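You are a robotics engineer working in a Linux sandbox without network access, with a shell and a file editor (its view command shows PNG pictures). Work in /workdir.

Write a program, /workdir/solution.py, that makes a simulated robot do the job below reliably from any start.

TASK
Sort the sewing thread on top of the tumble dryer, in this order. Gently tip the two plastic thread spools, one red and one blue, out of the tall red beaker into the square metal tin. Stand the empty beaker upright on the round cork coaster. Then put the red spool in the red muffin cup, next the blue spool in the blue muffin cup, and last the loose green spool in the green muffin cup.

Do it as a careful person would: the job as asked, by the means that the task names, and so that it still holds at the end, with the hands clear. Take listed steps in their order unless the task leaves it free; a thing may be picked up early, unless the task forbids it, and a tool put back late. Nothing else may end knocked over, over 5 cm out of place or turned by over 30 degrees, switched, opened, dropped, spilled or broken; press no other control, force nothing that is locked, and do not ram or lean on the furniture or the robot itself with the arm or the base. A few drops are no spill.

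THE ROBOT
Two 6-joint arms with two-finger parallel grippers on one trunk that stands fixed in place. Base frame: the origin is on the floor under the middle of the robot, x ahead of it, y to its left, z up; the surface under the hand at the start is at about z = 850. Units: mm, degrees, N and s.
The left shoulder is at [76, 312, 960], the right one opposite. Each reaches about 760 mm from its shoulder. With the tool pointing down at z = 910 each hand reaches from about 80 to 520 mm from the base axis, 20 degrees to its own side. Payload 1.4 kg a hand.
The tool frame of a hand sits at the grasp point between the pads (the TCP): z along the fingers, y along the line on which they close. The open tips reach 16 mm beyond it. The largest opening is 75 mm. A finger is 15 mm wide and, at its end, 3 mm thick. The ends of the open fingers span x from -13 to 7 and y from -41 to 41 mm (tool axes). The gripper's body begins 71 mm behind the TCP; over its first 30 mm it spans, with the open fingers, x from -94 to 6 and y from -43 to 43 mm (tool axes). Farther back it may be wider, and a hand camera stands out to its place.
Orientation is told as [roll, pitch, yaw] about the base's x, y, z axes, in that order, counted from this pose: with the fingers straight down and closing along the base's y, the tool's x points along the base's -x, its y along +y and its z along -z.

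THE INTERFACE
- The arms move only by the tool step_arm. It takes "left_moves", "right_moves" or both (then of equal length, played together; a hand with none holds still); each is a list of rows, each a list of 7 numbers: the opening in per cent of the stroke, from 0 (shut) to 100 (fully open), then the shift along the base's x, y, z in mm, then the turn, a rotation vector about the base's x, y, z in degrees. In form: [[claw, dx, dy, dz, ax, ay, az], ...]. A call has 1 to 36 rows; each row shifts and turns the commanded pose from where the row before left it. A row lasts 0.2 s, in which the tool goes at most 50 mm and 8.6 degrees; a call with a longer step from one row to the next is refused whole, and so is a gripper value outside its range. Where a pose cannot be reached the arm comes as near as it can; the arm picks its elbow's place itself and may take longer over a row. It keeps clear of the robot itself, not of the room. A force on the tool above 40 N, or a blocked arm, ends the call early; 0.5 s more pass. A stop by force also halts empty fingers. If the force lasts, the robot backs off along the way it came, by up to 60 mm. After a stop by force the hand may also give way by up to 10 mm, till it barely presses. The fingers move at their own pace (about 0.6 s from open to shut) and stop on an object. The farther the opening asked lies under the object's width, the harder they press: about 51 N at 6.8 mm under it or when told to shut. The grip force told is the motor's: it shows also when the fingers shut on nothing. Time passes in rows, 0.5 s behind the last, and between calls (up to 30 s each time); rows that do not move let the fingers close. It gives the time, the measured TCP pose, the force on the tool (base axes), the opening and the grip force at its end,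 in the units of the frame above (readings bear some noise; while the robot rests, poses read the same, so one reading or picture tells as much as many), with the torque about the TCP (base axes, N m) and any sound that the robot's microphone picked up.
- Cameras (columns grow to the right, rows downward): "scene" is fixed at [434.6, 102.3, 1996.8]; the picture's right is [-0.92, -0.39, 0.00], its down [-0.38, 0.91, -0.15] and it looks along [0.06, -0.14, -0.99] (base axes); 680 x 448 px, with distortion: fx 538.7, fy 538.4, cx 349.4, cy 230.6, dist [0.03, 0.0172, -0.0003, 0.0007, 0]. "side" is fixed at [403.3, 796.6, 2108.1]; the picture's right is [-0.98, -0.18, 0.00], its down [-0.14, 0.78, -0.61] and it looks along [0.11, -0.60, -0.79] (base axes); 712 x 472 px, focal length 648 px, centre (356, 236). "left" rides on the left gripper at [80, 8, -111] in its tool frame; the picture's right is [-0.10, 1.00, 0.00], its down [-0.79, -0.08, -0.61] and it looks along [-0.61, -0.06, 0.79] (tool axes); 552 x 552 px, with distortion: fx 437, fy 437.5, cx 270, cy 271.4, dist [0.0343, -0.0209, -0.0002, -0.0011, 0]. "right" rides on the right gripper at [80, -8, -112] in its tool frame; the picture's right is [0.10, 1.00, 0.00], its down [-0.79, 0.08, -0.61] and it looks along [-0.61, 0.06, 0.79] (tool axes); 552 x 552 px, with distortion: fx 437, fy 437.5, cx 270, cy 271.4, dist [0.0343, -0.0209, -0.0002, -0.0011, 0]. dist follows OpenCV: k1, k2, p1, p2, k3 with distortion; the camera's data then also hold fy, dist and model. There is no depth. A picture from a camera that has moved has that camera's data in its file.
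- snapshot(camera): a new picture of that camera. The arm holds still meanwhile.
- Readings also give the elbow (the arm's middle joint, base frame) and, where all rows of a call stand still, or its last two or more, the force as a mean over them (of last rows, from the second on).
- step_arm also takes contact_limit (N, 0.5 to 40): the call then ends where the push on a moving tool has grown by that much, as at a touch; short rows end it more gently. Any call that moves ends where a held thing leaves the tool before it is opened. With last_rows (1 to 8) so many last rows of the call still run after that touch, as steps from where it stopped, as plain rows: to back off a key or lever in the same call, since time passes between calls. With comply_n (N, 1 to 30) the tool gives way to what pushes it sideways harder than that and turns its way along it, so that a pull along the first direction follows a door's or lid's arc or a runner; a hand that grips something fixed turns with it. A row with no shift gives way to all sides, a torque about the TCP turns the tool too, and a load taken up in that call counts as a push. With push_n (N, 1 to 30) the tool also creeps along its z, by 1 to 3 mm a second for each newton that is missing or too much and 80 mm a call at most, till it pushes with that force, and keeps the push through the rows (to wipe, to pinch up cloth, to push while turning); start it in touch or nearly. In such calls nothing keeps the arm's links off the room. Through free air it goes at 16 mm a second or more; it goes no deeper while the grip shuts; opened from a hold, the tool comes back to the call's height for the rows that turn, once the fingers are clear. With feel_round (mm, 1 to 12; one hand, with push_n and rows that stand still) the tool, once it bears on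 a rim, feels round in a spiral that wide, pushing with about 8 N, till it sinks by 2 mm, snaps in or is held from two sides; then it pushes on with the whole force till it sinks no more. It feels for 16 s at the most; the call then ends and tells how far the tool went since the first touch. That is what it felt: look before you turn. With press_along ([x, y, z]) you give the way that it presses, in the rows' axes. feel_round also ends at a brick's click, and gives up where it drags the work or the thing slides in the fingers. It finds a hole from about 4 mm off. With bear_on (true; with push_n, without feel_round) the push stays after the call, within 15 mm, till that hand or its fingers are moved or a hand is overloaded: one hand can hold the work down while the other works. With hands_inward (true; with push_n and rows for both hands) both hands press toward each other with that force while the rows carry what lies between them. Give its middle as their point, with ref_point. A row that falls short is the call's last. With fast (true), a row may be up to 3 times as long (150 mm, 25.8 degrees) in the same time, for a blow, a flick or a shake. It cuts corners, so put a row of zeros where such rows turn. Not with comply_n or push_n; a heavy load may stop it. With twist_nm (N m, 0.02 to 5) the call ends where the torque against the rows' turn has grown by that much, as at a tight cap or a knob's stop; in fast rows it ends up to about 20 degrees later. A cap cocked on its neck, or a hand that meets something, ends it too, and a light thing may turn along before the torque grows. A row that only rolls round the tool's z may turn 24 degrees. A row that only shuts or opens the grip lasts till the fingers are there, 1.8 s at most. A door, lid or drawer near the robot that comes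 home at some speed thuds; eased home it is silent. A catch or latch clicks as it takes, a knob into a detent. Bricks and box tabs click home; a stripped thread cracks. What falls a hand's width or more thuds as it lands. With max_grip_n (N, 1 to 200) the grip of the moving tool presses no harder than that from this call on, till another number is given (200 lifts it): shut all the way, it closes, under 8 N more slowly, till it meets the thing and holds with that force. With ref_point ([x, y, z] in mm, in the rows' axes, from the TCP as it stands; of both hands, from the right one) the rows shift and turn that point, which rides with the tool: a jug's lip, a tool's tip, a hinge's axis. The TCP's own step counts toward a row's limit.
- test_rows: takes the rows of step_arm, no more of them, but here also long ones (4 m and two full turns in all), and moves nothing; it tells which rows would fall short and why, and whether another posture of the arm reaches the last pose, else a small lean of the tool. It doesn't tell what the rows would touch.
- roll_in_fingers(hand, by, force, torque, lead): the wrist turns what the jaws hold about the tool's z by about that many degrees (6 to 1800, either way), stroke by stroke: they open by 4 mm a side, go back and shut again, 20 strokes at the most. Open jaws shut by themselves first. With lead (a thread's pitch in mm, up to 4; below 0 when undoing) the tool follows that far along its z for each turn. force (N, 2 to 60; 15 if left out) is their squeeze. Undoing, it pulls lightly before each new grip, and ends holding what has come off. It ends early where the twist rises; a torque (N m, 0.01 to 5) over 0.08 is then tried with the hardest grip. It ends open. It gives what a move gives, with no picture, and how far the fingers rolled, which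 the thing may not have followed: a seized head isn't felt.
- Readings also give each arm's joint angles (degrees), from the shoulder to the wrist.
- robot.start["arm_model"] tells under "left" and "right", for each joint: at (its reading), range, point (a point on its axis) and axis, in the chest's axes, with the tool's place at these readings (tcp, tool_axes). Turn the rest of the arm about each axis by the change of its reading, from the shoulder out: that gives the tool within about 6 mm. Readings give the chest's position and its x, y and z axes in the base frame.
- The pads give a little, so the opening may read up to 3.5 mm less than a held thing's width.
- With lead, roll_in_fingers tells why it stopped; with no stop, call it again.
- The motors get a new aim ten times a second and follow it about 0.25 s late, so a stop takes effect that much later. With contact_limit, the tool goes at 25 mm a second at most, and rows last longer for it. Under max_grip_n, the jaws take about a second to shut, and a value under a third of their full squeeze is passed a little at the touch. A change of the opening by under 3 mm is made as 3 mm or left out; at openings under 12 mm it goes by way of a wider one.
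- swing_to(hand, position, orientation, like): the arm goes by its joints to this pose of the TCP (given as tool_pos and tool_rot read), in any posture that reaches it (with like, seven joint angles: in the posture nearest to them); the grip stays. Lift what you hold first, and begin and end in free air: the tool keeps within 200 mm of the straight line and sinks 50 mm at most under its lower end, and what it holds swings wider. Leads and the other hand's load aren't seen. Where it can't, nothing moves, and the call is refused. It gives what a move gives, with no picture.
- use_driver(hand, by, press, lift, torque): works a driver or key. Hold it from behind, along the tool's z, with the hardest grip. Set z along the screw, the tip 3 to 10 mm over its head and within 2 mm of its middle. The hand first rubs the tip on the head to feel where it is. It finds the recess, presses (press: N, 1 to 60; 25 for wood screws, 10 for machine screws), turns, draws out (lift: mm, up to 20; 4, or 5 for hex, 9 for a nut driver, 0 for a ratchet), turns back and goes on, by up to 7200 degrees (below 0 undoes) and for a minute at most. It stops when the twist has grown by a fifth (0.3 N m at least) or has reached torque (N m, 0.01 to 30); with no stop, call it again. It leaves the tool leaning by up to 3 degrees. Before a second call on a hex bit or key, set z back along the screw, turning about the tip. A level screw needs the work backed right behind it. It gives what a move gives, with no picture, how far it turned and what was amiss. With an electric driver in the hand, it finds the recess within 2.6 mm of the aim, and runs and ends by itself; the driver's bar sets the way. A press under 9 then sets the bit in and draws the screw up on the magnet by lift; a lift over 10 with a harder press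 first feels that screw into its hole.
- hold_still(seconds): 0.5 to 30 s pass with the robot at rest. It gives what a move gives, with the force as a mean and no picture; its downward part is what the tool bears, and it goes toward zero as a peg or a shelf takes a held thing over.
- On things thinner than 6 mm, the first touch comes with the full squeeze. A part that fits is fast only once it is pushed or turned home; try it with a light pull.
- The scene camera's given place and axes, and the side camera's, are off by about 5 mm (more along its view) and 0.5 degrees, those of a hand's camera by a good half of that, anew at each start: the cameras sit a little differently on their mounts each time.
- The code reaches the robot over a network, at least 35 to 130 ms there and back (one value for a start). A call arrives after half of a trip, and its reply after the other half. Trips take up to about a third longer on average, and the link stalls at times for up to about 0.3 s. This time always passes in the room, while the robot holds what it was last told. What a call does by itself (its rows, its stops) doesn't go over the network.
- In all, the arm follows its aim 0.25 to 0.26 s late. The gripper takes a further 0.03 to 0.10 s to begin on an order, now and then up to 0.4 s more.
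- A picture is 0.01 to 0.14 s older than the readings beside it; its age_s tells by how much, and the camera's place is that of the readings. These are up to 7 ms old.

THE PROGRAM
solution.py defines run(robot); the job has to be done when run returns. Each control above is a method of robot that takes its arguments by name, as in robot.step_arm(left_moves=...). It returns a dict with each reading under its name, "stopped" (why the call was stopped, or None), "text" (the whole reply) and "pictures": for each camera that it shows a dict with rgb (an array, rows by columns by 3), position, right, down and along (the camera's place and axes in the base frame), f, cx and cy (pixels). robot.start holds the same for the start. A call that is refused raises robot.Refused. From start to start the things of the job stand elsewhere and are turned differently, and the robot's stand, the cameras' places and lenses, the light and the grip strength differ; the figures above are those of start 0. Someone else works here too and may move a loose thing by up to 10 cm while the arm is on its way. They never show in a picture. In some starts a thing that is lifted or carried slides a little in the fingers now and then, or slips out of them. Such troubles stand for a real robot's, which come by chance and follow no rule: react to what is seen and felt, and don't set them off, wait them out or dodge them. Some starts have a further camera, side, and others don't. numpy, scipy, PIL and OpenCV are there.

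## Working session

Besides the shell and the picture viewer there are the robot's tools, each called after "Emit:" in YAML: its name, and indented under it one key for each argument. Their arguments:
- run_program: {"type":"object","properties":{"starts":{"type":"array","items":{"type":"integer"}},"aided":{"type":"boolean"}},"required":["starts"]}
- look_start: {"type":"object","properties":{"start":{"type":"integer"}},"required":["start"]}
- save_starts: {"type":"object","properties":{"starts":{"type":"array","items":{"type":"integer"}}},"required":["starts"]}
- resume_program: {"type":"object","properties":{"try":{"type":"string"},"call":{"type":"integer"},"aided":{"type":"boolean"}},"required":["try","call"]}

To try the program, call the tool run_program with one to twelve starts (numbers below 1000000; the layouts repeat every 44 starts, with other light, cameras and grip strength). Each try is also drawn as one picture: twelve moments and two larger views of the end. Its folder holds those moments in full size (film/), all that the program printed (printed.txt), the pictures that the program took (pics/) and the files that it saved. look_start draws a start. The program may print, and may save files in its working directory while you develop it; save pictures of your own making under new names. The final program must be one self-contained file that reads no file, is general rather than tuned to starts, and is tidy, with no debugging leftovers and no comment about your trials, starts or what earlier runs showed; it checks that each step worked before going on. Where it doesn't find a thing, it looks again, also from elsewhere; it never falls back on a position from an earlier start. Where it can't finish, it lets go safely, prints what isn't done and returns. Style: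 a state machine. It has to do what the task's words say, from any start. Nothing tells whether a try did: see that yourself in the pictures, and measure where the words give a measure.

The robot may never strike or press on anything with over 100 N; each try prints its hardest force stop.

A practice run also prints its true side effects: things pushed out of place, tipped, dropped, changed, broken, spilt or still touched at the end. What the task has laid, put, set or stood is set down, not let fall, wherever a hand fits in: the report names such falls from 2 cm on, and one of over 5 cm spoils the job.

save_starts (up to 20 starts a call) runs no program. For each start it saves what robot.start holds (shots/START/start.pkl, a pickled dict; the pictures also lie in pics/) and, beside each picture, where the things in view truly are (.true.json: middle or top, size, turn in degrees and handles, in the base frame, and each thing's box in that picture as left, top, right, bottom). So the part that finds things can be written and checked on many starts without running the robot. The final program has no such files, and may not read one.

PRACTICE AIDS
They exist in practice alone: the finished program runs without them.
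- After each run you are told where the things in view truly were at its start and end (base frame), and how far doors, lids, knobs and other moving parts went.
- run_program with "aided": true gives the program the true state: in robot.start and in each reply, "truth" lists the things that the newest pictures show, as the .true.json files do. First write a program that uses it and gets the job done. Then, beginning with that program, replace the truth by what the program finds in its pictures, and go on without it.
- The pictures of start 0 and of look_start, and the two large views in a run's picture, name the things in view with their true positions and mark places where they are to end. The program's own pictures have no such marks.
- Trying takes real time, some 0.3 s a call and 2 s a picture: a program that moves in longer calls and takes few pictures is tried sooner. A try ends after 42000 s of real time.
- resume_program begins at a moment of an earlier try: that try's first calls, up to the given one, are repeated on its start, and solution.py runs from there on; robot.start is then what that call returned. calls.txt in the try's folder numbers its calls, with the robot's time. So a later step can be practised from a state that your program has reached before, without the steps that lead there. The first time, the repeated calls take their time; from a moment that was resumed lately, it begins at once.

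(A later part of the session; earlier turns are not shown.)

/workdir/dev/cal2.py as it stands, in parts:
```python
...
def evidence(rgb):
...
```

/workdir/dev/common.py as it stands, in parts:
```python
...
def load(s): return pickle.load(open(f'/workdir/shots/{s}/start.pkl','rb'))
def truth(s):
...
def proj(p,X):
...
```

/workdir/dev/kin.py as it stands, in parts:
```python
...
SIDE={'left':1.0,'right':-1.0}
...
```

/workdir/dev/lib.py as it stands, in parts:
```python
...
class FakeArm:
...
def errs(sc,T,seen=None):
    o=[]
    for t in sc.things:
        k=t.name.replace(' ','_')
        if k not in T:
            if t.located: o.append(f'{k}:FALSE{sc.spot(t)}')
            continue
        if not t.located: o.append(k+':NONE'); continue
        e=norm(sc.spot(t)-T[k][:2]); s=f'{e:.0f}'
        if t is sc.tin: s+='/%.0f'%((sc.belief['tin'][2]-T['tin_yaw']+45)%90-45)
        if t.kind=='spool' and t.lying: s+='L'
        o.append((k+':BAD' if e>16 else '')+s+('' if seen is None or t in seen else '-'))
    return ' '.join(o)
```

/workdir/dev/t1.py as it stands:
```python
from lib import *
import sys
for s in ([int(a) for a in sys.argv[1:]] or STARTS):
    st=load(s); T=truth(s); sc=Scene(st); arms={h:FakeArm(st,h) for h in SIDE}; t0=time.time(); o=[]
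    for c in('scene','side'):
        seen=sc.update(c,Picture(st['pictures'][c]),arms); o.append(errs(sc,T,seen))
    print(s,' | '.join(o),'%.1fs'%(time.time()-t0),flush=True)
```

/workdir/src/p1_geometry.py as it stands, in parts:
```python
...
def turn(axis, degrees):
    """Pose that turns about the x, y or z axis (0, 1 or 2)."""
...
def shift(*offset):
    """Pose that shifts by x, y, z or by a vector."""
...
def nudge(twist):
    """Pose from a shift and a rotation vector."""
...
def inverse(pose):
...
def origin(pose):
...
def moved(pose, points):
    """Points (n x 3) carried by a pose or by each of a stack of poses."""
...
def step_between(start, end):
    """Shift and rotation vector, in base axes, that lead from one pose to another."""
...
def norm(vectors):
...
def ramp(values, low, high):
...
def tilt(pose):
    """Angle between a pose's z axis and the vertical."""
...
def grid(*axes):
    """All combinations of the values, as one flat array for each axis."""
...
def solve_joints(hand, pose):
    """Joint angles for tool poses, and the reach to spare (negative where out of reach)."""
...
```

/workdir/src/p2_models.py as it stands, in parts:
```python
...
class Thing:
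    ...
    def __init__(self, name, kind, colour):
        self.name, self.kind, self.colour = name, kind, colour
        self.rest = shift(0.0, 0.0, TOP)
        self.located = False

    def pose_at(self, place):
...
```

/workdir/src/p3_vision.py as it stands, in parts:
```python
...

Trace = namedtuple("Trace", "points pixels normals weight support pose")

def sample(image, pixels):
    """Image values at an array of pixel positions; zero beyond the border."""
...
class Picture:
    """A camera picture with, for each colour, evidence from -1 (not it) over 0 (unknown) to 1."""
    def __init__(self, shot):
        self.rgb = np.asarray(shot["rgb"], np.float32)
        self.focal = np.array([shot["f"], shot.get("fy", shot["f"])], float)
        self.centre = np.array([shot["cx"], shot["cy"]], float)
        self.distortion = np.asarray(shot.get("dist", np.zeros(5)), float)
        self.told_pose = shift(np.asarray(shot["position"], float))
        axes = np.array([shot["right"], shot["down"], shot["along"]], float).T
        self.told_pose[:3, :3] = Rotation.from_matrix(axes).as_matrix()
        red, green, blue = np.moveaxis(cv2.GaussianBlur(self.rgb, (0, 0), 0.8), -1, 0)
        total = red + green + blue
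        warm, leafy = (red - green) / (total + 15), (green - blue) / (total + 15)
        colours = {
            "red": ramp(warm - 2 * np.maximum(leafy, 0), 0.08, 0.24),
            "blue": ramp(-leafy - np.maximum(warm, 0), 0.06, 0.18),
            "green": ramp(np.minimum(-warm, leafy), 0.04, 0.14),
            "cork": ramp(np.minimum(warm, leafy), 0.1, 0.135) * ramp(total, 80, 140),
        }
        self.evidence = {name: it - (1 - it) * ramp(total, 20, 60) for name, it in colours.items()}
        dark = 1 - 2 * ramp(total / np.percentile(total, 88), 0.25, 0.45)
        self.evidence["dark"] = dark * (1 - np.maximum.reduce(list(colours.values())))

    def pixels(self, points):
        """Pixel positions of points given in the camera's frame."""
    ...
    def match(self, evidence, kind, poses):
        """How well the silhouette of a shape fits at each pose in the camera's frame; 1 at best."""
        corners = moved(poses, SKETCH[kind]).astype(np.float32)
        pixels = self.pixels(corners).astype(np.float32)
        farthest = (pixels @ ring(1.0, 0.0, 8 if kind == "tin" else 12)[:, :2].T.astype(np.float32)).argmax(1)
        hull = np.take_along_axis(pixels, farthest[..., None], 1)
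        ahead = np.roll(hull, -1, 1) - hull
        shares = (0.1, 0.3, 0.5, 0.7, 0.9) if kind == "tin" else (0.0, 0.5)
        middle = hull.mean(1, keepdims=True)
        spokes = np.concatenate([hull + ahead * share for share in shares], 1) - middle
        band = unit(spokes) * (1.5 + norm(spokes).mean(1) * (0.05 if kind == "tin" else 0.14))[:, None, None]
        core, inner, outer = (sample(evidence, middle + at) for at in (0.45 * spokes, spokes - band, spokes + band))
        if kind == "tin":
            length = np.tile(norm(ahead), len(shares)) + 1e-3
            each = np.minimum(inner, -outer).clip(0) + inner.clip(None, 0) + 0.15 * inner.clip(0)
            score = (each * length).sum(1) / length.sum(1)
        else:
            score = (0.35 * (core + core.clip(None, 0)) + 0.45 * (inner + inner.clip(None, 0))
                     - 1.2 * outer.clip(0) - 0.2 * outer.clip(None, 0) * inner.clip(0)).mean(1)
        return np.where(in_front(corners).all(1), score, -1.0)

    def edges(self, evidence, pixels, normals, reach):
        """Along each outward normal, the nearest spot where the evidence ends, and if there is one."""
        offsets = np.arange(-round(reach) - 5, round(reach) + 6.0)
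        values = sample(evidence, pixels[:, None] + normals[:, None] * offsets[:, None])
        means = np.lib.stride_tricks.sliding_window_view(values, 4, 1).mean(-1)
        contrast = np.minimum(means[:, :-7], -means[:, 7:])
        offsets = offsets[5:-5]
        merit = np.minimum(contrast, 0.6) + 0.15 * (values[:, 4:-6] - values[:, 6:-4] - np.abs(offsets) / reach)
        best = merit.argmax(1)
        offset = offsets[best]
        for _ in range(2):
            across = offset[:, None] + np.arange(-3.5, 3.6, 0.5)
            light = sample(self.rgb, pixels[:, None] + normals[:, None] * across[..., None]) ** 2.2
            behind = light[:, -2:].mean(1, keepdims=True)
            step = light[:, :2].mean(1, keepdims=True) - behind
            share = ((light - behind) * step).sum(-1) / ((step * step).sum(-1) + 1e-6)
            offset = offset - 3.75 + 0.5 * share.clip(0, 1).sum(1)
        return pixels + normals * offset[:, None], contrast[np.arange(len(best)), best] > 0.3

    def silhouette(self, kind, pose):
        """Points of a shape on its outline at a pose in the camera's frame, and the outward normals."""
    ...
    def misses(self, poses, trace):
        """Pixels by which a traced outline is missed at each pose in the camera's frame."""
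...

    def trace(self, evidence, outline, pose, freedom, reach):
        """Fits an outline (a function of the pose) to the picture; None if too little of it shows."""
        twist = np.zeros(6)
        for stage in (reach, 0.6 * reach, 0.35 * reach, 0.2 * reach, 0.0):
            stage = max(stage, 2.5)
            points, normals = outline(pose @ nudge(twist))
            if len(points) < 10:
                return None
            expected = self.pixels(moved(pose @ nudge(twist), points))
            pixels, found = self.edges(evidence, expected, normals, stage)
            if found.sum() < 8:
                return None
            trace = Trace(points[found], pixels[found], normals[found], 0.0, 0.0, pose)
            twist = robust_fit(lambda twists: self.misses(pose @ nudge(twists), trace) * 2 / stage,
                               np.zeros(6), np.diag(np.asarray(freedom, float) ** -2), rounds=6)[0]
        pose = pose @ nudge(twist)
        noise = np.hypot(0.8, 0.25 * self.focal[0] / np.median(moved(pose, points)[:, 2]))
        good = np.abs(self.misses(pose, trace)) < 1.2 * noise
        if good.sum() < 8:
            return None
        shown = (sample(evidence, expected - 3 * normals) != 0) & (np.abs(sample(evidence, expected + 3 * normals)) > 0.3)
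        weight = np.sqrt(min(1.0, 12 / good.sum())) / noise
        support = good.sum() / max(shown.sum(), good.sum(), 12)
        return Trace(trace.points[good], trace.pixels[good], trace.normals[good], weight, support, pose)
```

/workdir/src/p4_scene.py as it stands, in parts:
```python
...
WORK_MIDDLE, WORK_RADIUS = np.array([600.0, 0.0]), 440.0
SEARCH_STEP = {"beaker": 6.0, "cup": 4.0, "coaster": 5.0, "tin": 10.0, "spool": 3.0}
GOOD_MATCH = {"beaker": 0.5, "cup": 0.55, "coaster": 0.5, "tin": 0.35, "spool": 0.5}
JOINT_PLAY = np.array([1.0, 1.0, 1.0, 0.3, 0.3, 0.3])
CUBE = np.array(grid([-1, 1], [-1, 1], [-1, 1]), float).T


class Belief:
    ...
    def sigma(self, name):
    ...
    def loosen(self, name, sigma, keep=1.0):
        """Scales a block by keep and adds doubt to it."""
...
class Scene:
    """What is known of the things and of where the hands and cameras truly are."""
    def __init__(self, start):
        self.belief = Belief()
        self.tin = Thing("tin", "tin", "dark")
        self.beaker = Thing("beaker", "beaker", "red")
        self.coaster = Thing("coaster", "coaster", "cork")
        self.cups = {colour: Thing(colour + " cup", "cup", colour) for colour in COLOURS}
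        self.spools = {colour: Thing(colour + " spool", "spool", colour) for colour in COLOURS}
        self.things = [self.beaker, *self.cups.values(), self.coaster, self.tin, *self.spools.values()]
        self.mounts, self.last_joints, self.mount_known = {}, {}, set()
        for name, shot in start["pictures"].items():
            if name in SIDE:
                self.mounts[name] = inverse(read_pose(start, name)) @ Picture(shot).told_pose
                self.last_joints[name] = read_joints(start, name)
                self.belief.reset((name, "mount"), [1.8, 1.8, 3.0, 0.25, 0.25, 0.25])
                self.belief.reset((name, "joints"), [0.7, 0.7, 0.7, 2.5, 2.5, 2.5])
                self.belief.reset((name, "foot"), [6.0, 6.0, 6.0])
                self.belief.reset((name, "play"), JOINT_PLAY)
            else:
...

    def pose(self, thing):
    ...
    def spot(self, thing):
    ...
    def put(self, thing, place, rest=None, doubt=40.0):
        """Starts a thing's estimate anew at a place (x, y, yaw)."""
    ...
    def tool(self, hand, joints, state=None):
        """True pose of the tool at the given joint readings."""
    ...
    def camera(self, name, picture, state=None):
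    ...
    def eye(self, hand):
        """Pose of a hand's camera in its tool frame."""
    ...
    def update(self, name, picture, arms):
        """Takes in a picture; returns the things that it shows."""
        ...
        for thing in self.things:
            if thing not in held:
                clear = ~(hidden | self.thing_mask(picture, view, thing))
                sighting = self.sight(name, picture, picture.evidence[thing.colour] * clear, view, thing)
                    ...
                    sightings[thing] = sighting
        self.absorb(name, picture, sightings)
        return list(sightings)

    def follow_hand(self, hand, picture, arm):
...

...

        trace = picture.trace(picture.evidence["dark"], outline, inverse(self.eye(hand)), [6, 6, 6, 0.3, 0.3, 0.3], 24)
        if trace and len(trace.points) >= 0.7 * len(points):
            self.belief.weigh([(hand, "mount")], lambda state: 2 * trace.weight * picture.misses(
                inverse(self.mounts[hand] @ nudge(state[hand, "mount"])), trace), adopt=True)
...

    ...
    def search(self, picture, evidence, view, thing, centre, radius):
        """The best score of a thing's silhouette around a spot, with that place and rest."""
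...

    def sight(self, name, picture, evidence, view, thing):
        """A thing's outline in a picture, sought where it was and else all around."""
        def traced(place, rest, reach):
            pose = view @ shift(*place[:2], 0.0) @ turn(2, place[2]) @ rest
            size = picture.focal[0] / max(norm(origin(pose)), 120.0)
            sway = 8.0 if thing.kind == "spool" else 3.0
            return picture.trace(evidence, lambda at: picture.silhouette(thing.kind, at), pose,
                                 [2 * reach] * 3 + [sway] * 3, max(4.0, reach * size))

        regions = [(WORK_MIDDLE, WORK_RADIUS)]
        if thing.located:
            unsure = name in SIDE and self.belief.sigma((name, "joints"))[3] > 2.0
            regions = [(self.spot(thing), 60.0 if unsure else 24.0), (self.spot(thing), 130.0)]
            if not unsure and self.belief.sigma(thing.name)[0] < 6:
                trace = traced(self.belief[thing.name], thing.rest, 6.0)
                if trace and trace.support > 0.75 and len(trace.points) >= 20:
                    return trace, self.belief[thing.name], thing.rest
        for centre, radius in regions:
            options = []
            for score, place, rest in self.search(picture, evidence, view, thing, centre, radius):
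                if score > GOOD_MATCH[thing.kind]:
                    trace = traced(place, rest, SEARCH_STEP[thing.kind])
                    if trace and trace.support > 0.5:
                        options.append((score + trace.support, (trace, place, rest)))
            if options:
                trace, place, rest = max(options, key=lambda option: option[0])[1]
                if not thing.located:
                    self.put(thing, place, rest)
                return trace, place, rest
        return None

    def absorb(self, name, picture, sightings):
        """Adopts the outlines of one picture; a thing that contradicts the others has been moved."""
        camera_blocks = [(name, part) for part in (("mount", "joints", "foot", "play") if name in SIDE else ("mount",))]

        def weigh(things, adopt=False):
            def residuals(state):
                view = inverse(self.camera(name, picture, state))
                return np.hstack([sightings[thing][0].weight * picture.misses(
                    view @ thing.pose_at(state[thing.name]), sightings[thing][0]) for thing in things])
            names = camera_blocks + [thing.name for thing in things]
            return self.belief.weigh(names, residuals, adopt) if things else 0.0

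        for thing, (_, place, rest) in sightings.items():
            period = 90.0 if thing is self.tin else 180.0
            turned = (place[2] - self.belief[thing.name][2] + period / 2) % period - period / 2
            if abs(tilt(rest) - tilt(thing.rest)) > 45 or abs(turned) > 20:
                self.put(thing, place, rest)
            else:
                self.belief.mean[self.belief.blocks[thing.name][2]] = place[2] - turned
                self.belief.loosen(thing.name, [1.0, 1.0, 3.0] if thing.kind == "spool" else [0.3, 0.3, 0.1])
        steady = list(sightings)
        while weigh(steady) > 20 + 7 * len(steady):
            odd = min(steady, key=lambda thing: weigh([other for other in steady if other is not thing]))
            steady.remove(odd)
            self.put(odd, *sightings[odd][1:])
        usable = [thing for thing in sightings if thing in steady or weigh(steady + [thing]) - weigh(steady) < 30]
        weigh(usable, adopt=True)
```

View /workdir/dev/z.png

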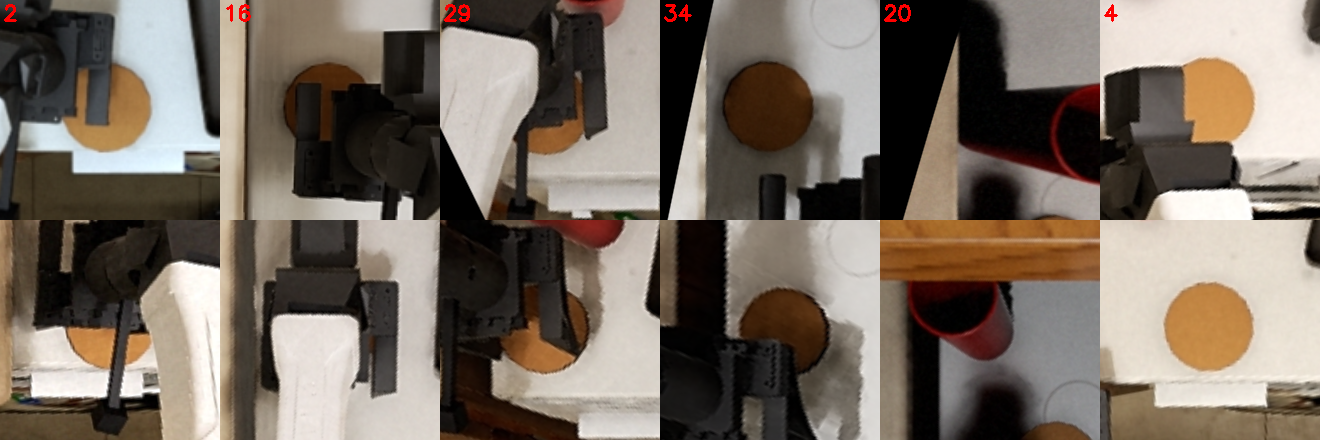

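```bash
cd /workdir/dev; sed -i 's/ramp(np.minimum(warm, leafy), 0.1, 0.135) \* ramp(total, 80, 140)/ramp(np.minimum(warm, leafy), 0.085, 0.125) * ramp(total, 50, 100)/' ../src/p3_vision.py; cat > t2.py <<'EOF'
from lib import *
import sys
D,data=pickle.load(open('cal3.pkl','rb'))
for s in ([int(a) for a in sys.argv[1:]] or (1,20,6)):
    st=load(s); T=truth(s); sc=Scene(st); arms={h:FakeArm(st,h) for h in SIDE}
    L=pickle.load(open(f'../runs/005_start{s}/log.pkl','rb')); n={'left':0,'right':0}
    ref={tuple(d['p']['position']):d for d in data if d['s']==s}
    for e in L:
        if e[0]=='move': arms={h:FakeArm(e[4],h) for h in SIDE}; continue
        c=e[1]; t0=time.time(); pic=Picture(e[3]); ex=''
        if c in SIDE:
            n[c]+=1
            if n[c]>11: continue
            d=ref.get(tuple(e[3]['position'])); q=solve_joints(c,pic.told_pose@inverse(sc.mounts[c]))[0]; pre=sc.tool(c,q)
        seen=sc.update(c,pic,arms)
        if c in SIDE:
            post=sc.tool(c,q); ex=' jump %.1f %.1f'%(norm(step_between(pre,post)[:3]),norm(step_between(pre,post)[3:]))
            if d and d['r'][2]<.6 and len(d['r'][1])>=3:
                from cal import MOUNT
                tr=d['r'][4]@nudge(d['r'][0])@inverse(MOUNT[c]@nudge(d['dm'])); ex+=' err '+str(step_between(tr,post))
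        print(s,c[:2],errs(sc,T,seen),ex,'%.1fs'%(time.time()-t0),flush=True)
    print({h:sc.belief[h,'joints'] for h in SIDE},sc.mount_known)
EOF
python3 t2.py
```

```text
1 sc 5 red_cup:NONE 3 3 6 4/-0 3  0.7s
1 si 5 3 3 2 5 3/-0 11L  0.2s
1 ri 4 3 3 3- 4- tin:BAD26/0 11L-  jump 6.4 2.1 err [-2.4 -1.5 -0.7 -0.2 -0.1 -0.3] 0.3s
1 ri 3- 2 2 2- 3- 3/0 10L-  jump 0.7 0.4 err [-3.3 -0.8 -0.7 -0.3 -0.3 -0.4] 0.1s
1 ri 4- 3 3 3 4- 4/0 12L-  jump 1.1 0.6 err [-0.9 -2.8 -0.4  0.3  0.1 -0.2] 0.1s
1 ri 4- 4- 3 4 4- 4/0 12L-  jump 1.5 0.7 err [-2.6 -1.3 -0.9 -0.1 -0.1 -0.6] 0.1s
1 ri 4- 3 3 4 4- 5/0 4  jump 1.1 0.3 err [-2.5 -2.3 -0.4 -0.1 -0.  -0.3] 0.1s
1 ri 5- 3 4 4 5- 5/0 3  jump 1.7 0.2 err [-2.4 -1.7 -0.4 -0.2 -0.  -0.4] 0.1s
1 ri 4- 3 3 4- 5- 5/0 3-  jump 1.7 0.2 err [-2.1 -1.4  1.4 -1.4 -0.1 -0.3] 0.1s
1 ri 4- 3 3 4- 4- 3/0 3  jump 0.6 0.0 err [-2.4 -2.2 -0.2 -0.4 -0.2 -0.2] 0.1s
1 ri 4- 3 3 4 4- 3/0- 3-  jump 2.0 0.4 err [-2.3 -1.3 -0.8 -0.1 -0.1 -0.6] 0.1s
1 ri 4 3 4 4 4- 3/0- 3-  jump 1.8 0.4 err [-2.2 -2.2 -0.2 -0.1 -0.1 -0.2] 0.1s
1 ri 4- 3- 3 4 4- 3/0- 3-  jump 1.7 0.4 err [-1.4 -2.7 -0.6 -0.2  0.1 -0.2] 0.1s
1 le 4 2- 3 3- 4- 2/-1 3-  jump 4.4 2.0 err [-0.7 -2.  -4.4 -0.2 -0.9 -0.2] 0.1s
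1 le 3 2- 2- 3- 3 6/-1 2-  jump 3.5 0.3 err [-1.  -2.3 -2.1 -0.  -0.4 -0.1] 0.1s
1 le 3 2- 2- 3- 3- 4/-0 2-  jump 1.3 0.4 0.1s
1 le 3 2 2- 2- 3- 3/-0 2-  jump 1.4 0.7 err [-1.  -2.8 -1.8 -0.1 -0.5  0.1] 0.1s
1 le 3 2- 2- 3- 3 3/0 2-  jump 1.6 0.5 err [-1.6 -3.3 -1.3  0.1 -0.4  0.2] 0.1s
1 le 3 2- 2- 3- 3 14/0 2-  jump 1.1 0.3 err [-1.7 -3.8 -2.   0.1 -0.6  0.2] 0.1s
1 le 3 2 2- 2 3- 14/0- 2-  jump 0.9 0.2 err [-1.1 -4.  -0.7  0.1 -0.2  0.2] 0.1s
1 le 3 2- 2 2- 3- 11/0 2-  jump 0.6 0.2 err [-1.8 -4.7 -1.   0.2 -0.3  0.4] 0.1s
1 le 3 2- 3 3 3- 3/2 2-  jump 1.6 0.3 err [-4.5 -2.   1.5  0.2 -0.1  0.6] 0.1s
1 le 3 2- 3 3- 3- 2/1 2-  jump 1.5 0.3 err [-2.2 -4.   0.3  0.2 -0.2  0.3] 0.1s
1 le 3 2- 3 3 3 2/1 8L  jump 1.5 0.5 err [-1.2 -3.4 -0.6  0.  -0.2  0.1] 0.1s
{'left': array([ 0.6, -0.5,  0. , -0.2,  1.2,  2.3]), 'right': array([-0.5,  0.1,  0.1,  1.7, -1.2, -0.7])} {'right', 'left'}
20 sc beaker:NONE red_cup:BAD18 blue_cup:BAD18 green_cup:BAD18 15 tin:BAD17/-0 green_spool:NONE  0.6s
20 si beaker:NONE 14- 14- 14- 11 16/0 14  0.3s
20 ri beaker:BAD69 13 13 14 11- 16/0- 13  jump 13.5 5.3 err [-6.7  9.7 -0.5  0.1  0.2  0.4] 0.2s
20 ri beaker:BAD69- 12- 13 14 11- 16/0- 12-  jump 0.7 0.3 err [-2.   2.8 -3.2  0.3  0.   1. ] 0.1s
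20 ri beaker:BAD68- 11 11 12- 10- 9/0 12-  jump 2.4 0.7 err [-8.4  8.7  0.6 -0.4 -0.1  0.1] 0.1s
20 ri beaker:BAD68- 11 11 12- 10- 8/0 red_spool:FALSE[683.5 310.8] 11  jump 0.6 0.5 err [-8.7  8.6  0.9 -0.3 -0.2 -0. ] 0.1s
20 ri beaker:BAD68- 11 12 12- 10- 8/0 red_spool:FALSE[684.6 311.3] 11-  jump 2.0 0.4 err [-8.5  9.   0.2 -0.3 -0.1 -0.2] 0.1s
20 ri 10 12 12 12- 10- 7/0 red_spool:FALSE[685.5 312.4] 12-  jump 1.6 0.1 err [-8.3 10.2  0.1 -0.3 -0.2 -0. ] 0.1s
20 ri 12 12 12 12 10- 8/1 red_spool:FALSE[684.3 313.4] 12-  jump 1.4 0.7 err [-7.2  9.3 -0.2  0.1  0.   0.1] 0.2s
20 ri 12- 12 12 12 10- 8/0 red_spool:FALSE[684.4 313.9] 10L  jump 1.6 0.3 err [-7.6  9.6 -0.4 -0.  -0.2 -0.1] 0.1s
20 ri 12 12 12 12 10- 8/0 red_spool:FALSE[684.4 313.6] 12  jump 0.5 0.5 err [-8.2 10.8 -0.4 -0.3 -0.3 -0. ] 0.2s
20 ri 12- 12 12- 12- 10- 7/1 red_spool:FALSE[684.7 313.4] 11  jump 1.1 0.2 err [-8.6  9.6  0.  -0.3 -0.4 -0. ] 0.1s
20 ri 12- 12 12- 12 10- 8/1- red_spool:FALSE[684.1 314. ] 11  jump 1.9 0.8 err [-8.   9.3  0.7 -0.1  0.   0.2] 0.2s
20 le 11 12- 12- 12- 10- 7/1- red_spool:FALSE[686.2 314.7] 11-  jump 9.7 3.0 0.1s
20 le 9- 12- 12- 12- 7 7/0 red_spool:FALSE[688.5 315.7] 11-  jump 6.3 1.9 err [-6.5  3.9  2.   0.4 -0.   0.8] 0.1s
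20 le 8 13- 12- 12- 7- 7/0 red_spool:FALSE[611.2 322.9] 12-  jump 1.0 0.6 0.1s
20 le 9 13- 12- 12- 7- 7/0- red_spool:FALSE[611.2 323. ] 12-  jump 0.2 0.2 err [-3.5  8.3  2.2 -0.4  0.7 -0.3] 0.2s
20 le 9 13- 12- 12- 8- 7/0- red_spool:FALSE[611. 323.] 12-  jump 1.5 0.2 0.1s
20 le 8 13- 13- 12- 8- 7/0- red_spool:FALSE[611.3 323.1] 12-  jump 1.2 0.2 0.1s
20 le 8 14- 13- 13- 8 8/0 red_spool:FALSE[611.3 323.1] 13-  jump 4.2 1.0 err [-1.6  7.8  0.3 -0.4  0.3  0.3] 0.1s
20 le 8 13- 13- 12- 7- 7/0 red_spool:FALSE[611.5 322.8] 12-  jump 2.1 0.2 err [-4.1  3.9 -2.   0.4 -0.3  1. ] 0.1s
20 le 8- 13- 13- 12- 8- 7/0 red_spool:FALSE[611.4 322.8] 12-  jump 1.0 0.4 0.1s
20 le 8 13- 13- 13- 8 7/0 red_spool:FALSE[611.3 322.8] 12-  jump 0.9 0.2 err [ 2.6  3.2 -6.6  0.3  0.1  1. ] 0.1s
20 le 8- 13- 13- 12 8 8/1 red_spool:FALSE[611.4 322.9] 12-  jump 0.5 0.4 err [-3.   6.4  0.3  0.3  0.1  0.2] 0.1s
{'left': array([ 0.1, -0.2, -0.1, -0.6,  1.8, -3.4]), 'right': array([-0.2, -0.1,  0.5,  1.9, -0.9,  4.2])} {'right', 'left'}
6 sc 6 5 7 green_cup:NONE 4 3/-1 7  0.8s
6 si 4 4 5 7 3 3/-1 6  0.1s
6 ri 4- 5 5 7 3- 3/-1 5-  jump 12.3 2.5 err [-10.1   1.4  -0.3   0.7  -0.    0.2] 0.1s
6 ri 6- 7 8 9 5- 5/-1- 7  jump 4.6 0.6 err [-7.1  0.4 -0.3  0.4  0.1  0.2] 0.1s
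6 ri 6- 7 8 9 5- 5/-1 7  jump 1.8 0.3 err [-5.8  1.3 -0.8  0.2  0.1  0. ] 0.1s
6 ri 6- 7 7 9 4- 5/-1- 7-  jump 1.9 0.4 err [-6.5  0.6 -0.4  0.4  0.1  0.1] 0.1s
6 ri 6- 7 8 9 4- 5/-1- 7  jump 0.5 0.2 err [-6.9  1.5 -0.5  0.2  0.1 -0. ] 0.1s
6 ri 6- 8 8 10 5- 4/-1 8-  jump 2.1 0.2 err [-7.3  1.4 -0.8  0.4  0.   0.2] 0.1s
6 ri 6- 8 8 10 5- 5/-1- 8  jump 0.8 0.2 err [-7.1  0.8 -0.6  0.5  0.1  0.2] 0.1s
6 ri 6- 8- 8 10 5- 5/-1- 8-  jump 1.2 0.3 err [-6.9  1.8 -2.   0.3 -0.1  0.1] 0.1s
6 ri 6- 8 8 10 5- 5/-1- 8-  jump 2.0 0.3 err [-7.5  1.1 -0.3  0.3  0.1  0.1] 0.1s
6 ri 6- 8- 9 9 5- 16/-0 8-  jump 1.3 0.4 err [-7.1  2.  -0.9 -0.  -0.   0.1] 0.1s
6 ri 6 6 7 8 5 8/6 7  jump 0.7 0.8 err [-6.1  1.1 -0.4 -0.1  0.2 -0.4] 0.2s
6 le 5 6 6- 7 4- 3/-1 6-  jump 4.4 1.3 err [-1.5 -2.9 -0.3  0.1 -0.3  0.2] 0.1s
6 le 5 5- 6- 7- 4 3/-1- 5-  jump 0.6 0.4 err [-3.4 -2.8 -0.8  0.2  0.   0.1] 0.1s
6 le 5 5- 6- 7- 4 3/-1- 5-  jump 0.7 0.3 err [-3.4 -2.6 -0.9  0.1  0.1  0.1] 0.1s
6 le 5- 5 6 7 4- 2/-1 5-  jump 1.8 0.7 err [ 1.1  1.1 -0.8 -0.2  0.2 -0.7] 0.1s
6 le 5 5- 6- 6- 5- 4/-0 5-  jump 1.8 0.4 0.1s
6 le 4 5- 6- 7- 4- 4/-0 5-  jump 1.4 0.4 0.1s
6 le 4 5- 6 7 4 4/-0 5-  jump 1.2 0.3 err [-3.7 -1.9  1.   0.2  0.1  0.1] 0.1s
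6 le 4 5- 6- 6- 4- 6/1 5-  jump 0.9 0.3 err [-3.9 -3.2 -0.8 -0.1 -0.2  0.4] 0.1s
6 le 4 5- 6- 7- 4- 5/-0 5-  jump 1.0 0.3 err [-2.3 -5.4  2.2  0.   0.6  0.7] 0.1s
6 le 4 5- 6- 7- 3 4/-1 5-  jump 1.2 0.3 err [-4.  -1.7  0.9 -0.1  0.2  0.2] 0.1s
6 le 4 5- 6- 7- 3- 4/-1- 5-  jump 1.2 0.3 0.1s
{'left': array([ 0.2,  0.1,  0.1,  0.1, -0.1,  1.3]), 'right': array([-0.1, -0.2,  0.1,  2.8,  0.5,  1. ])} {'right', 'left'}
```

```bash
cd /workdir/dev; cat >> lib.py <<'EOF'
def draw(sc,c,pic,sightings=None,label=''):
    im=np.ascontiguousarray((255*(pic.rgb[:,:,::-1]/255)**.7).astype(np.uint8)); view=inverse(sc.camera(c,pic))
    for t in sc.things:
        if t.located:
            P=view@sc.pose(t); X,_=pic.silhouette(t.kind,P)
            for u in pic.pixels(moved(P,X)): cv2.circle(im,tuple(np.clip(u,-9,999).round().astype(int).tolist()),1,(255,0,255),-1)
    for t,s in (sightings or {}).items():
        for u in s[0].pixels: cv2.circle(im,tuple(u.round().astype(int).tolist()),1,(0,255,0),-1)
        cv2.putText(im,'%.2f'%s[0].support,tuple(s[0].pixels.mean(0).astype(int).tolist()),0,.45,(0,255,255),1)
    cv2.putText(im,label,(4,16),0,.55,(0,255,255),2)
    return cv2.resize(im,(552,552)) if im.shape[0]!=552 else im
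def sheet(ims,n=4,f='/workdir/dev/z.png',k=1.0):
    ims=list(ims)
    while len(ims)%n: ims.append(ims[0]*0)
    im=np.vstack([np.hstack(ims[i:i+n]) for i in range(0,len(ims),n)]); cv2.imwrite(f,cv2.resize(im,None,fx=k,fy=k,interpolation=cv2.INTER_AREA))
LAST={}
_ab=Scene.absorb
def _absorb(self,name,picture,sightings): LAST['s']=dict(sightings); return _ab(self,name,picture,sightings)
Scene.absorb=_absorb
EOF
cat > t3.py <<'EOF'
from lib import *
want={1:[('right',1),('left',2),('left',6),('left',8),('left',11)],6:[('right',10),('right',11)],20:[('right',1)]}; ims=[]
for s in want:
    st=load(s); T=truth(s); sc=Scene(st); arms={h:FakeArm(st,h) for h in SIDE}
    L=pickle.load(open(f'../runs/005_start{s}/log.pkl','rb')); n={'left':0,'right':0,'scene':0,'side':0}
    for e in L:
        if e[0]=='move': arms={h:FakeArm(e[4],h) for h in SIDE}; continue
        c=e[1]; pic=Picture(e[3]); n[c]+=1
        if n[c]>11: continue
        seen=sc.update(c,pic,arms)
        if (c,n[c]) in want[s]: ims.append(draw(sc,c,pic,LAST['s'],f'{s} {c} {n[c]}'))
sheet(ims,k=.9)
EOF
python3 t3.py
```

```text
(no output)
```

View /workdir/dev/z.png

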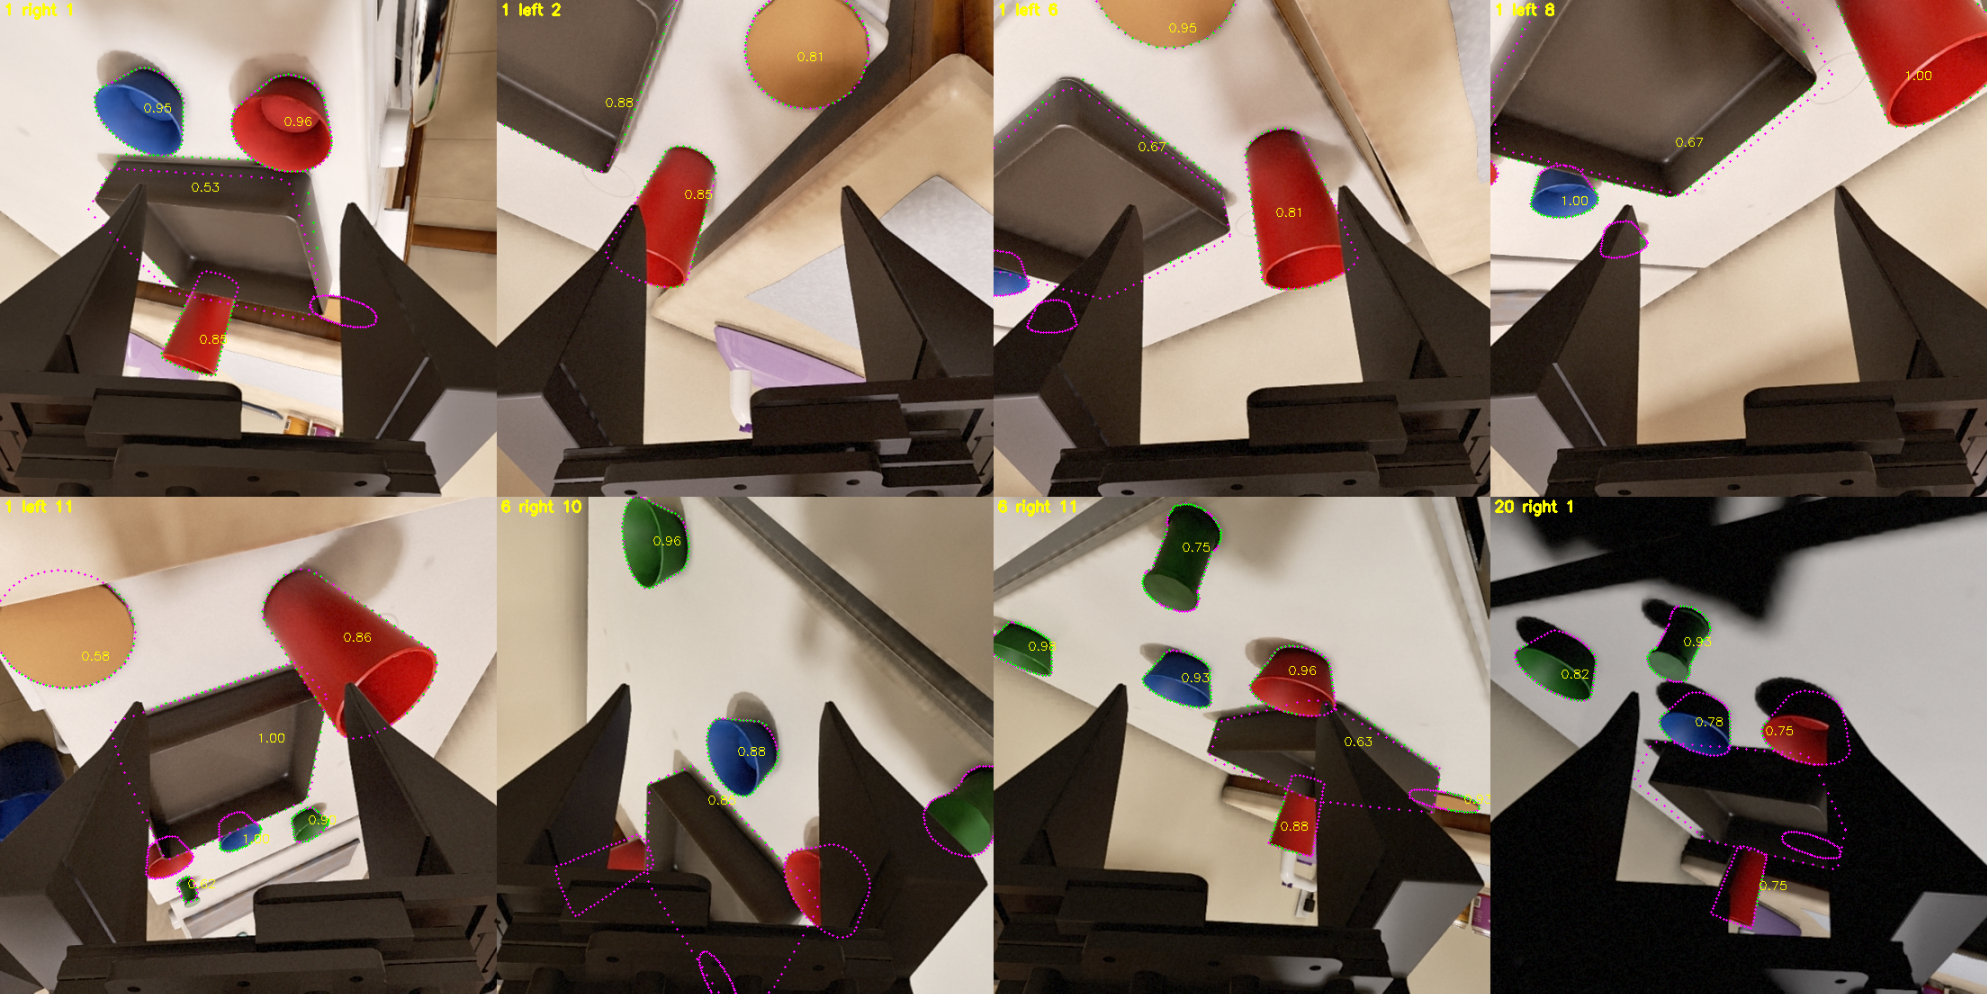

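```bash
cd /workdir/src; python3 - <<'EOF'
s=open('p3_vision.py').read()
s=s.replace('"points pixels normals weight support pose"','"points pixels normals weight support share pose"')
s=s.replace('''        dark = 1 - 2 * ramp(total / np.percentile(total, 88), 0.25, 0.45)
        self.evidence["dark"] = dark * (1 - np.maximum.reduce(list(colours.values())))''','''        dark = np.clip(np.log2(0.5 * np.percentile(total, 88) / (total + 1)), -1, 1.5).astype(np.float32)
        self.evidence["dark"] = dark * (np.maximum.reduce(list(colours.values())) < 0.6)''')
s=s.replace('''each = np.minimum(inner, -outer).clip(0) + inner.clip(None, 0) + 0.15 * inner.clip(0)''','''each = ((inner - outer) / 2).clip(0, 0.8) * (inner * outer != 0) + inner.clip(-1, 0.15)''')
s=s.replace('''    def edges(self, evidence, pixels, normals, reach):
        """Along each outward normal, the nearest spot where the evidence ends, and if there is one."""''','''    def edges(self, evidence, pixels, normals, reach, dark):
        """Along each outward normal, the spot where the evidence ends, and whether there is one."""''')
s=s.replace('''        means = np.lib.stride_tricks.sliding_window_view(values, 4, 1).mean(-1)
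        contrast = np.minimum(means[:, :-7], -means[:, 7:])
''','''        windows = np.lib.stride_tricks.sliding_window_view(values, 4, 1)
        inner, outer, shown = windows[:, :-7].mean(-1), windows[:, 7:].mean(-1), (windows != 0).all(-1)
        contrast = np.minimum(inner, -outer)
        if dark:
            contrast = np.minimum((inner - outer) / 2, contrast + 0.6) * shown[:, :-7] * shown[:, 7:]
''')
s=s.replace('''    def trace(self, evidence, outline, pose, freedom, reach):''','''    def trace(self, evidence, outline, pose, freedom, reach, dark=False):''')
s=s.replace("self.edges(evidence, expected, normals, stage)","self.edges(evidence, expected, normals, stage, dark)")
s=s.replace("normals[found], 0.0, 0.0, pose)","normals[found], 0.0, 0.0, 0.0, pose)")
s=s.replace('''        shown = (sample(evidence, expected - 3 * normals) != 0) & (np.abs(sample(evidence, expected + 3 * normals)) > 0.3)
''','''        inner, outer = (sample(evidence, (expected + side * normals)[:, None])[:, 0] for side in (-3, 3))
        shown = (np.abs(inner) > 0.2) & (np.abs(outer) > 0.2) & ((inner < 0.5) | (outer < 0.5) | (not dark))
''')
s=s.replace("trace.normals[good], weight, support, pose)","trace.normals[good], weight, support,\n                     good.sum() / len(points), pose)")
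open('p3_vision.py','w').write(s)

s=open('p2_models.py').read()
s=s.replace("        self.located = False\n","        self.located, self.sought = False, True\n")
open('p2_models.py','w').write(s)

s=open('p4_scene.py').read()
s=s.replace('''        self.mounts, self.last_joints''','''        self.spools["red"].sought = self.spools["blue"].sought = False
        self.mounts, self.last_joints''')
s=s.replace("            if thing not in held:\n","            if thing.sought and thing not in held:\n")
s=s.replace('''        trace = picture.trace(picture.evidence["dark"], outline, inverse(self.eye(hand)), [6, 6, 6, 0.3, 0.3, 0.3], 24)
''','''        trace = picture.trace(picture.evidence["dark"], outline, inverse(self.eye(hand)),
                              [6, 6, 6, 0.3, 0.3, 0.3], 24, dark=True)
''')
s=s.replace("if trace and len(trace.points) >= 0.7 * len(points):","if trace and trace.share > 0.7:")
a=s.index("    def sight(self"); b=s.index("    def absorb(")
s=s[:a]+'''    def sight(self, name, picture, evidence, view, thing):
        """A thing's outline in a picture, sought where it was and else all around."""
        unsure = name in SIDE and self.belief.sigma((name, "joints"))[3] > 2.0
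        options = []

        def consider(place, rest, reach, bonus):
            pose = view @ shift(*place[:2], 0.0) @ turn(2, place[2]) @ rest
            size = picture.focal[0] / max(norm(origin(pose)), 120.0)
            sway = 8.0 if thing.kind == "spool" else 3.0 if unsure or not bonus else 1.0
            trace = picture.trace(evidence, lambda at: picture.silhouette(thing.kind, at), pose,
                                  [1.5 * reach] * 3 + [sway] * 3, max(4.0, reach * size), thing is self.tin)
            if trace and trace.support > 0.55:
                options.append((trace.support + trace.share + bonus, Sighting(trace, place, rest)))

        regions = [(WORK_MIDDLE, WORK_RADIUS)]
        if thing.located:
            regions = [(self.spot(thing), 60.0 if unsure else 24.0), (self.spot(thing), 130.0)]
            if not unsure and self.belief.sigma(thing.name)[:2].max() < 8:
                consider(self.belief[thing.name], thing.rest, 5.0, 0.15)
        if not (options and options[0][1].trace.support > 0.75 and thing.kind != "spool"):
            for centre, radius in regions:
                for score, place, rest in self.search(picture, evidence, view, thing, centre, radius):
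                    if score > GOOD_MATCH[thing.kind]:
                        consider(place, rest, SEARCH_STEP[thing.kind], 0.0)
                if any(sighting.trace.support > 0.7 for _, sighting in options):
                    break
        if not options:
            return None
        sighting = max(options, key=lambda option: option[0])[1]
        if not thing.located:
            self.put(thing, sighting.place, sighting.rest)
        return sighting

'''+s[b:]
a=s.index("    def absorb(")
s=s[:a]+'''    def absorb(self, name, picture, sightings):
        """Adopts the outlines of one picture; a clear one that contradicts the rest has been moved."""
        parts = ("mount", "joints", "foot", "play") if name in SIDE else ("mount",)

        def weigh(things, adopt=False):
            def residuals(state):
                view = inverse(self.camera(name, picture, state))
                return np.hstack([sightings[thing].trace.weight * picture.misses(
                    view @ thing.pose_at(state[thing.name]), sightings[thing].trace) for thing in things])
            blocks = [(name, part) for part in parts] + [thing.name for thing in things]
            return self.belief.weigh(blocks, residuals, adopt) if things else 0.0

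        for thing, (_, place, rest) in sightings.items():
            period = 90.0 if thing is self.tin else 180.0
            turned = (place[2] - self.belief[thing.name][2] + period / 2) % period - period / 2
            if abs(tilt(rest) - tilt(thing.rest)) > 45 or abs(turned) > 20:
                self.put(thing, place, rest)
            else:
                self.belief.mean[self.belief.blocks[thing.name][2]] = place[2] - turned
                self.belief.loosen(thing.name, [1.0, 1.0, 3.0] if thing.kind == "spool" else [0.3, 0.3, 0.1])
        steady, odd = list(sightings), []
        while weigh(steady) > 20 + 7 * len(steady):
            odd.append(min(steady, key=lambda thing: weigh([other for other in steady if other is not thing])))
            steady.remove(odd[-1])
        for thing in odd:
            trace, place, rest = sightings[thing]
            far = norm(place[:2] - self.spot(thing)) > 20
            if trace.support > (0.65 if far else 0.8) and trace.share > (0.3 if far else 0.5):
                self.put(thing, place, rest)
                if weigh(steady + [thing]) < weigh(steady) + 30:
                    steady.append(thing)
        weigh(steady, adopt=True)
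        return steady
'''
s=s.replace('''        self.absorb(name, picture, sightings)
        return list(sightings)''','''        return self.absorb(name, picture, sightings)''')
s=s.replace('''CUBE = np.array(grid([-1, 1], [-1, 1], [-1, 1]), float).T
''','''CUBE = np.array(grid([-1, 1], [-1, 1], [-1, 1]), float).T
Sighting = namedtuple("Sighting", "trace place rest")
''')
open('p4_scene.py','w').write(s)
EOF
cd ../dev; python3 - <<'EOF'
s=open('lib.py').read()
s=s.replace("    o=[]\n    for t in sc.things:","    o=[]; off=np.median([sc.spot(t)-T[t.name.replace(' ','_')][:2] for t in sc.things if t.located and t.name.replace(' ','_') in T],0)\n    for t in sc.things:")
s=s.replace("e=norm(sc.spot(t)-T[k][:2]);","e=norm(sc.spot(t)-T[k][:2]-off);").replace("e>16","e>8")
open('lib.py','w').write(s)
s=open('t2.py').read()
s=s.replace("ex+=' err '+str(step_between(tr,post))","pass").replace("n[c]>11","n[c]>99")
s=s.replace("        print(s,c[:2],","        if 'BAD' in errs(sc,T) or 'L' in errs(sc,T) or n.get(c,0)%6==0: print(s,c[:2],n.get(c),")
open('t2.py','w').write(s)
EOF
python3 t2.py; python3 t1.py | awk -F'|' '{print $1 "|" $2}' | grep -E "BAD|tin:NONE|FALSE"; python3 t3.py
```

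```text
1 sc None 1 red_cup:NONE 1 2 2 1/-0 1  0.6s
1 si None 2 0 0 1 2 0/-0 0  0.1s
1 ri 1 2 0 0 1- 2- tin:BAD30/0- 1-  jump 6.4 2.1 0.2s
1 ri 2 2- 0 0 1- 2- tin:BAD29/0- 1-  jump 1.1 0.4 0.1s
1 ri 6 1- 1 1 0 1- 2/0 1  jump 1.6 0.2 0.1s
1 ri 12 1- 1- 0 0 1- 2/-0 0-  jump 2.0 0.3 0.0s
1 ri 18 0 1 0 0 1- 2/0 1  jump 0.7 0.3 0.1s
1 ri 24 1- 1 0 0 1- 3/0 1  jump 1.4 0.3 0.1s
1 ri 29 0- 1 1 1 0- 2/0 4L  jump 1.4 0.3 0.1s
1 ri 30 0- 1 1 1 0- 2/0 4L  jump 0.7 0.2 0.1s
1 ri 31 1 1 0 0 0- 2/0 4L-  jump 1.9 0.4 0.1s
1 le 1 2 2- 2- 1- 0- 1/0 4L-  jump 6.2 2.3 0.1s
1 le 2 2 1- 1- 0- 1 2/0 4L-  jump 2.4 0.4 0.1s
1 le 3 3 1- 1- 0- 1- 1/0 4L-  jump 1.9 0.7 0.1s
1 le 4 2 1 1 0 0- 2/1 4L-  jump 1.4 0.4 0.1s
1 le 5 2 1- 1- 0- 1 2/0 4L-  jump 2.6 1.0 0.1s
1 le 6 2 1- 0 0- 1 3/0 4L-  jump 1.0 0.5 0.1s
1 le 7 2 1 1 0 1- 2/0 4L-  jump 0.3 0.2 0.1s
1 le 8 1 1- 0 0- 1- 2/0 4L-  jump 0.2 0.3 0.1s
1 le 9 1 1 0 0 1- 2/0 4L-  jump 1.8 0.4 0.1s
1 le 10 1 2- 0 0- 1- 2/0 4L-  jump 1.8 0.5 0.1s
1 le 11 1 1 0 0 0 2/0 4L  jump 1.5 0.5 0.1s
1 le 12 1 1 1 0 0 2/0 3L  jump 0.3 0.2 0.1s
1 le 13 2 1- 0- 0- 1 2/0 3L-  jump 1.1 0.1 0.1s
1 le 14 2 1- 0 0 1 2/0 3L-  jump 1.5 0.2 0.1s
1 le 15 1 1- 0- 0- 1- 2/0 3L-  jump 2.2 0.3 0.0s
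1 le 16 1 1- 0- 0- 1- 2/0 3L-  jump 0.5 0.1 0.1s
{'left': array([ 0.4, -0.5,  0. , -0.3,  1.2,  2.1]), 'right': array([-0.3, -0. ,  0.2,  1.7, -1.1, -0.6])} {'left', 'right'}
20 sc None beaker:NONE 1 1 2 3 1/-0 green_spool:NONE  0.5s
20 si None beaker:NONE 1- 1- 1- 1 0/-0 2  0.1s
20 ri 6 beaker:BAD8 1 0 0- 5- 6/0 1-  jump 0.8 0.0 0.1s
20 ri 12 7- 1 1- 1 5- 5/0 0-  jump 1.2 0.4 0.1s
20 ri 18 7- 1 0- 1 5- 6/-0 0-  jump 1.6 0.4 0.1s
20 ri 24 7- 1- 1 0 5- 5/-0 0  jump 0.7 0.2 0.1s
20 ri 30 7 1 0 1 6- 5/0 1  jump 1.1 0.2 0.1s
20 le 6 6 0- 0- 1- 7- 6/0- 0-  jump 1.2 0.2 0.1s
20 le 12 5 1- 0 1 5 4/1 1-  jump 0.8 0.1 0.1s
{'left': array([ 0.1, -0.5,  0.1, -0.8,  2. , -3.3]), 'right': array([-0.1, -0.2,  0.5,  1.8, -1. ,  4.2])} {'left', 'right'}
6 sc None 5 1 2 green_cup:NONE 5 3/-2 2  0.5s
6 si None 2 0- 1 2 3 2/-1 1  0.1s
6 ri 6 4- 0 1 3 5- 4/-1 0-  jump 2.4 0.2 0.1s
6 ri 12 3 0 0 0 4 4/-1 2  jump 0.2 0.1 0.1s
6 ri 18 4- 0 0 1 4- 5/-2 1-  jump 2.8 0.2 0.1s
6 ri 24 3- 0 0 1 4- 7/-2- 1-  jump 0.7 0.1 0.1s
6 ri 30 3- 0 0 1 4- 6/-2 1-  jump 0.9 0.3 0.1s
6 le 6 3 0- 1- 2- 3- 3/-1 0-  jump 1.4 0.4 0.0s
6 le 12 3 0- 1- 2- 3- 3/-1- 0-  jump 1.0 0.2 0.1s
{'left': array([ 0.1, -0.1,  0.1,  0.4, -0.1,  1.1]), 'right': array([-0.1, -0. , -0.1,  2.8,  0.5,  1. ])} {'left', 'right'}
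8 3 0 0 2 2 tin:BAD12/1 6L | 2 0 0 1 1 tin:BAD15/1 1 0.6s
14 3 red_cup:BAD9 1 0 2 0/0 green_spool:NONE | 3 8 0 0 1 0/0 green_spool:NONE 0.6s
15 beaker:BAD8 1 2 4 6 2/-0 green_spool:NONE | 6- 1 1 3 3 2/-0 green_spool:NONE 0.6s
18 6 2 1 2 5 tin:BAD9/-3 6L | 3 2 2 4 3- tin:BAD12/-1 5L- 0.5s
19 beaker:BAD9 1 2 8 8 4/-0 2 | 4 1 1 3 4 3/-0 1 0.6s
22 3 1 1 2 4 tin:BAD11/0 green_spool:NONE | 1 1 1 2 2 1/-0 green_spool:NONE 0.5s
24 beaker:BAD8 0 2 6 coaster:BAD9 5/0 2 | 3 0 1 3 4 3/0 1- 0.5s
34 4 2 1 3 5 tin:BAD14/-3- 5L | 0 2 2 2 2 3/0 5L- 0.6s
35 beaker:BAD9 0 1 4 6 3/-0 1 | 5 0 1 2 3 2/0 1 0.6s
```

```bash
cd /workdir/dev; cat > t3.py <<'EOF'
from lib import *
want={1:[('right',1),('right',29)],6:[('right',24),('right',23)]}; ims=[]
for s in want:
    st=load(s); T=truth(s); sc=Scene(st); arms={h:FakeArm(st,h) for h in SIDE}
    L=pickle.load(open(f'../runs/005_start{s}/log.pkl','rb')); n={'left':0,'right':0,'scene':0,'side':0}
    for e in L:
        if e[0]=='move': arms={h:FakeArm(e[4],h) for h in SIDE}; continue
        c=e[1]; pic=Picture(e[3]); n[c]+=1
        if c=='left': break
        seen=sc.update(c,pic,arms)
        if (c,n[c]) in want[s]: ims.append(draw(sc,c,pic,LAST['s'],f'{s} {c} {n[c]}'))
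for s in (8,18,22,34):
    st=load(s); T=truth(s); sc=Scene(st); arms={h:FakeArm(st,h) for h in SIDE}; pic=Picture(st['pictures']['scene']); sc.update('scene',pic,arms)
    im=np.ascontiguousarray(pic.rgb[:,:,::-1].astype(np.uint8)); u=proj(st['pictures']['scene'],T['tin']).astype(int); o=np.maximum(u-92,0); im=cv2.resize(im[o[1]:o[1]+184,o[0]:o[0]+184],(552,552))
    P=inverse(sc.camera('scene',pic))@sc.pose(sc.tin)
    for q in pic.pixels(moved(P,pic.silhouette('tin',P)[0])): cv2.circle(im,tuple(((q-o)*3+1).astype(int).tolist()),1,(255,0,255),-1)
    if sc.tin in LAST['s']:
        for q in LAST['s'][sc.tin].trace.pixels: cv2.circle(im,tuple(((q-o)*3+1).astype(int).tolist()),2,(0,255,0),-1)
    ims.append(im)
sheet(ims,k=.8)
EOF
python3 t3.py
```

```text
(no output)
```

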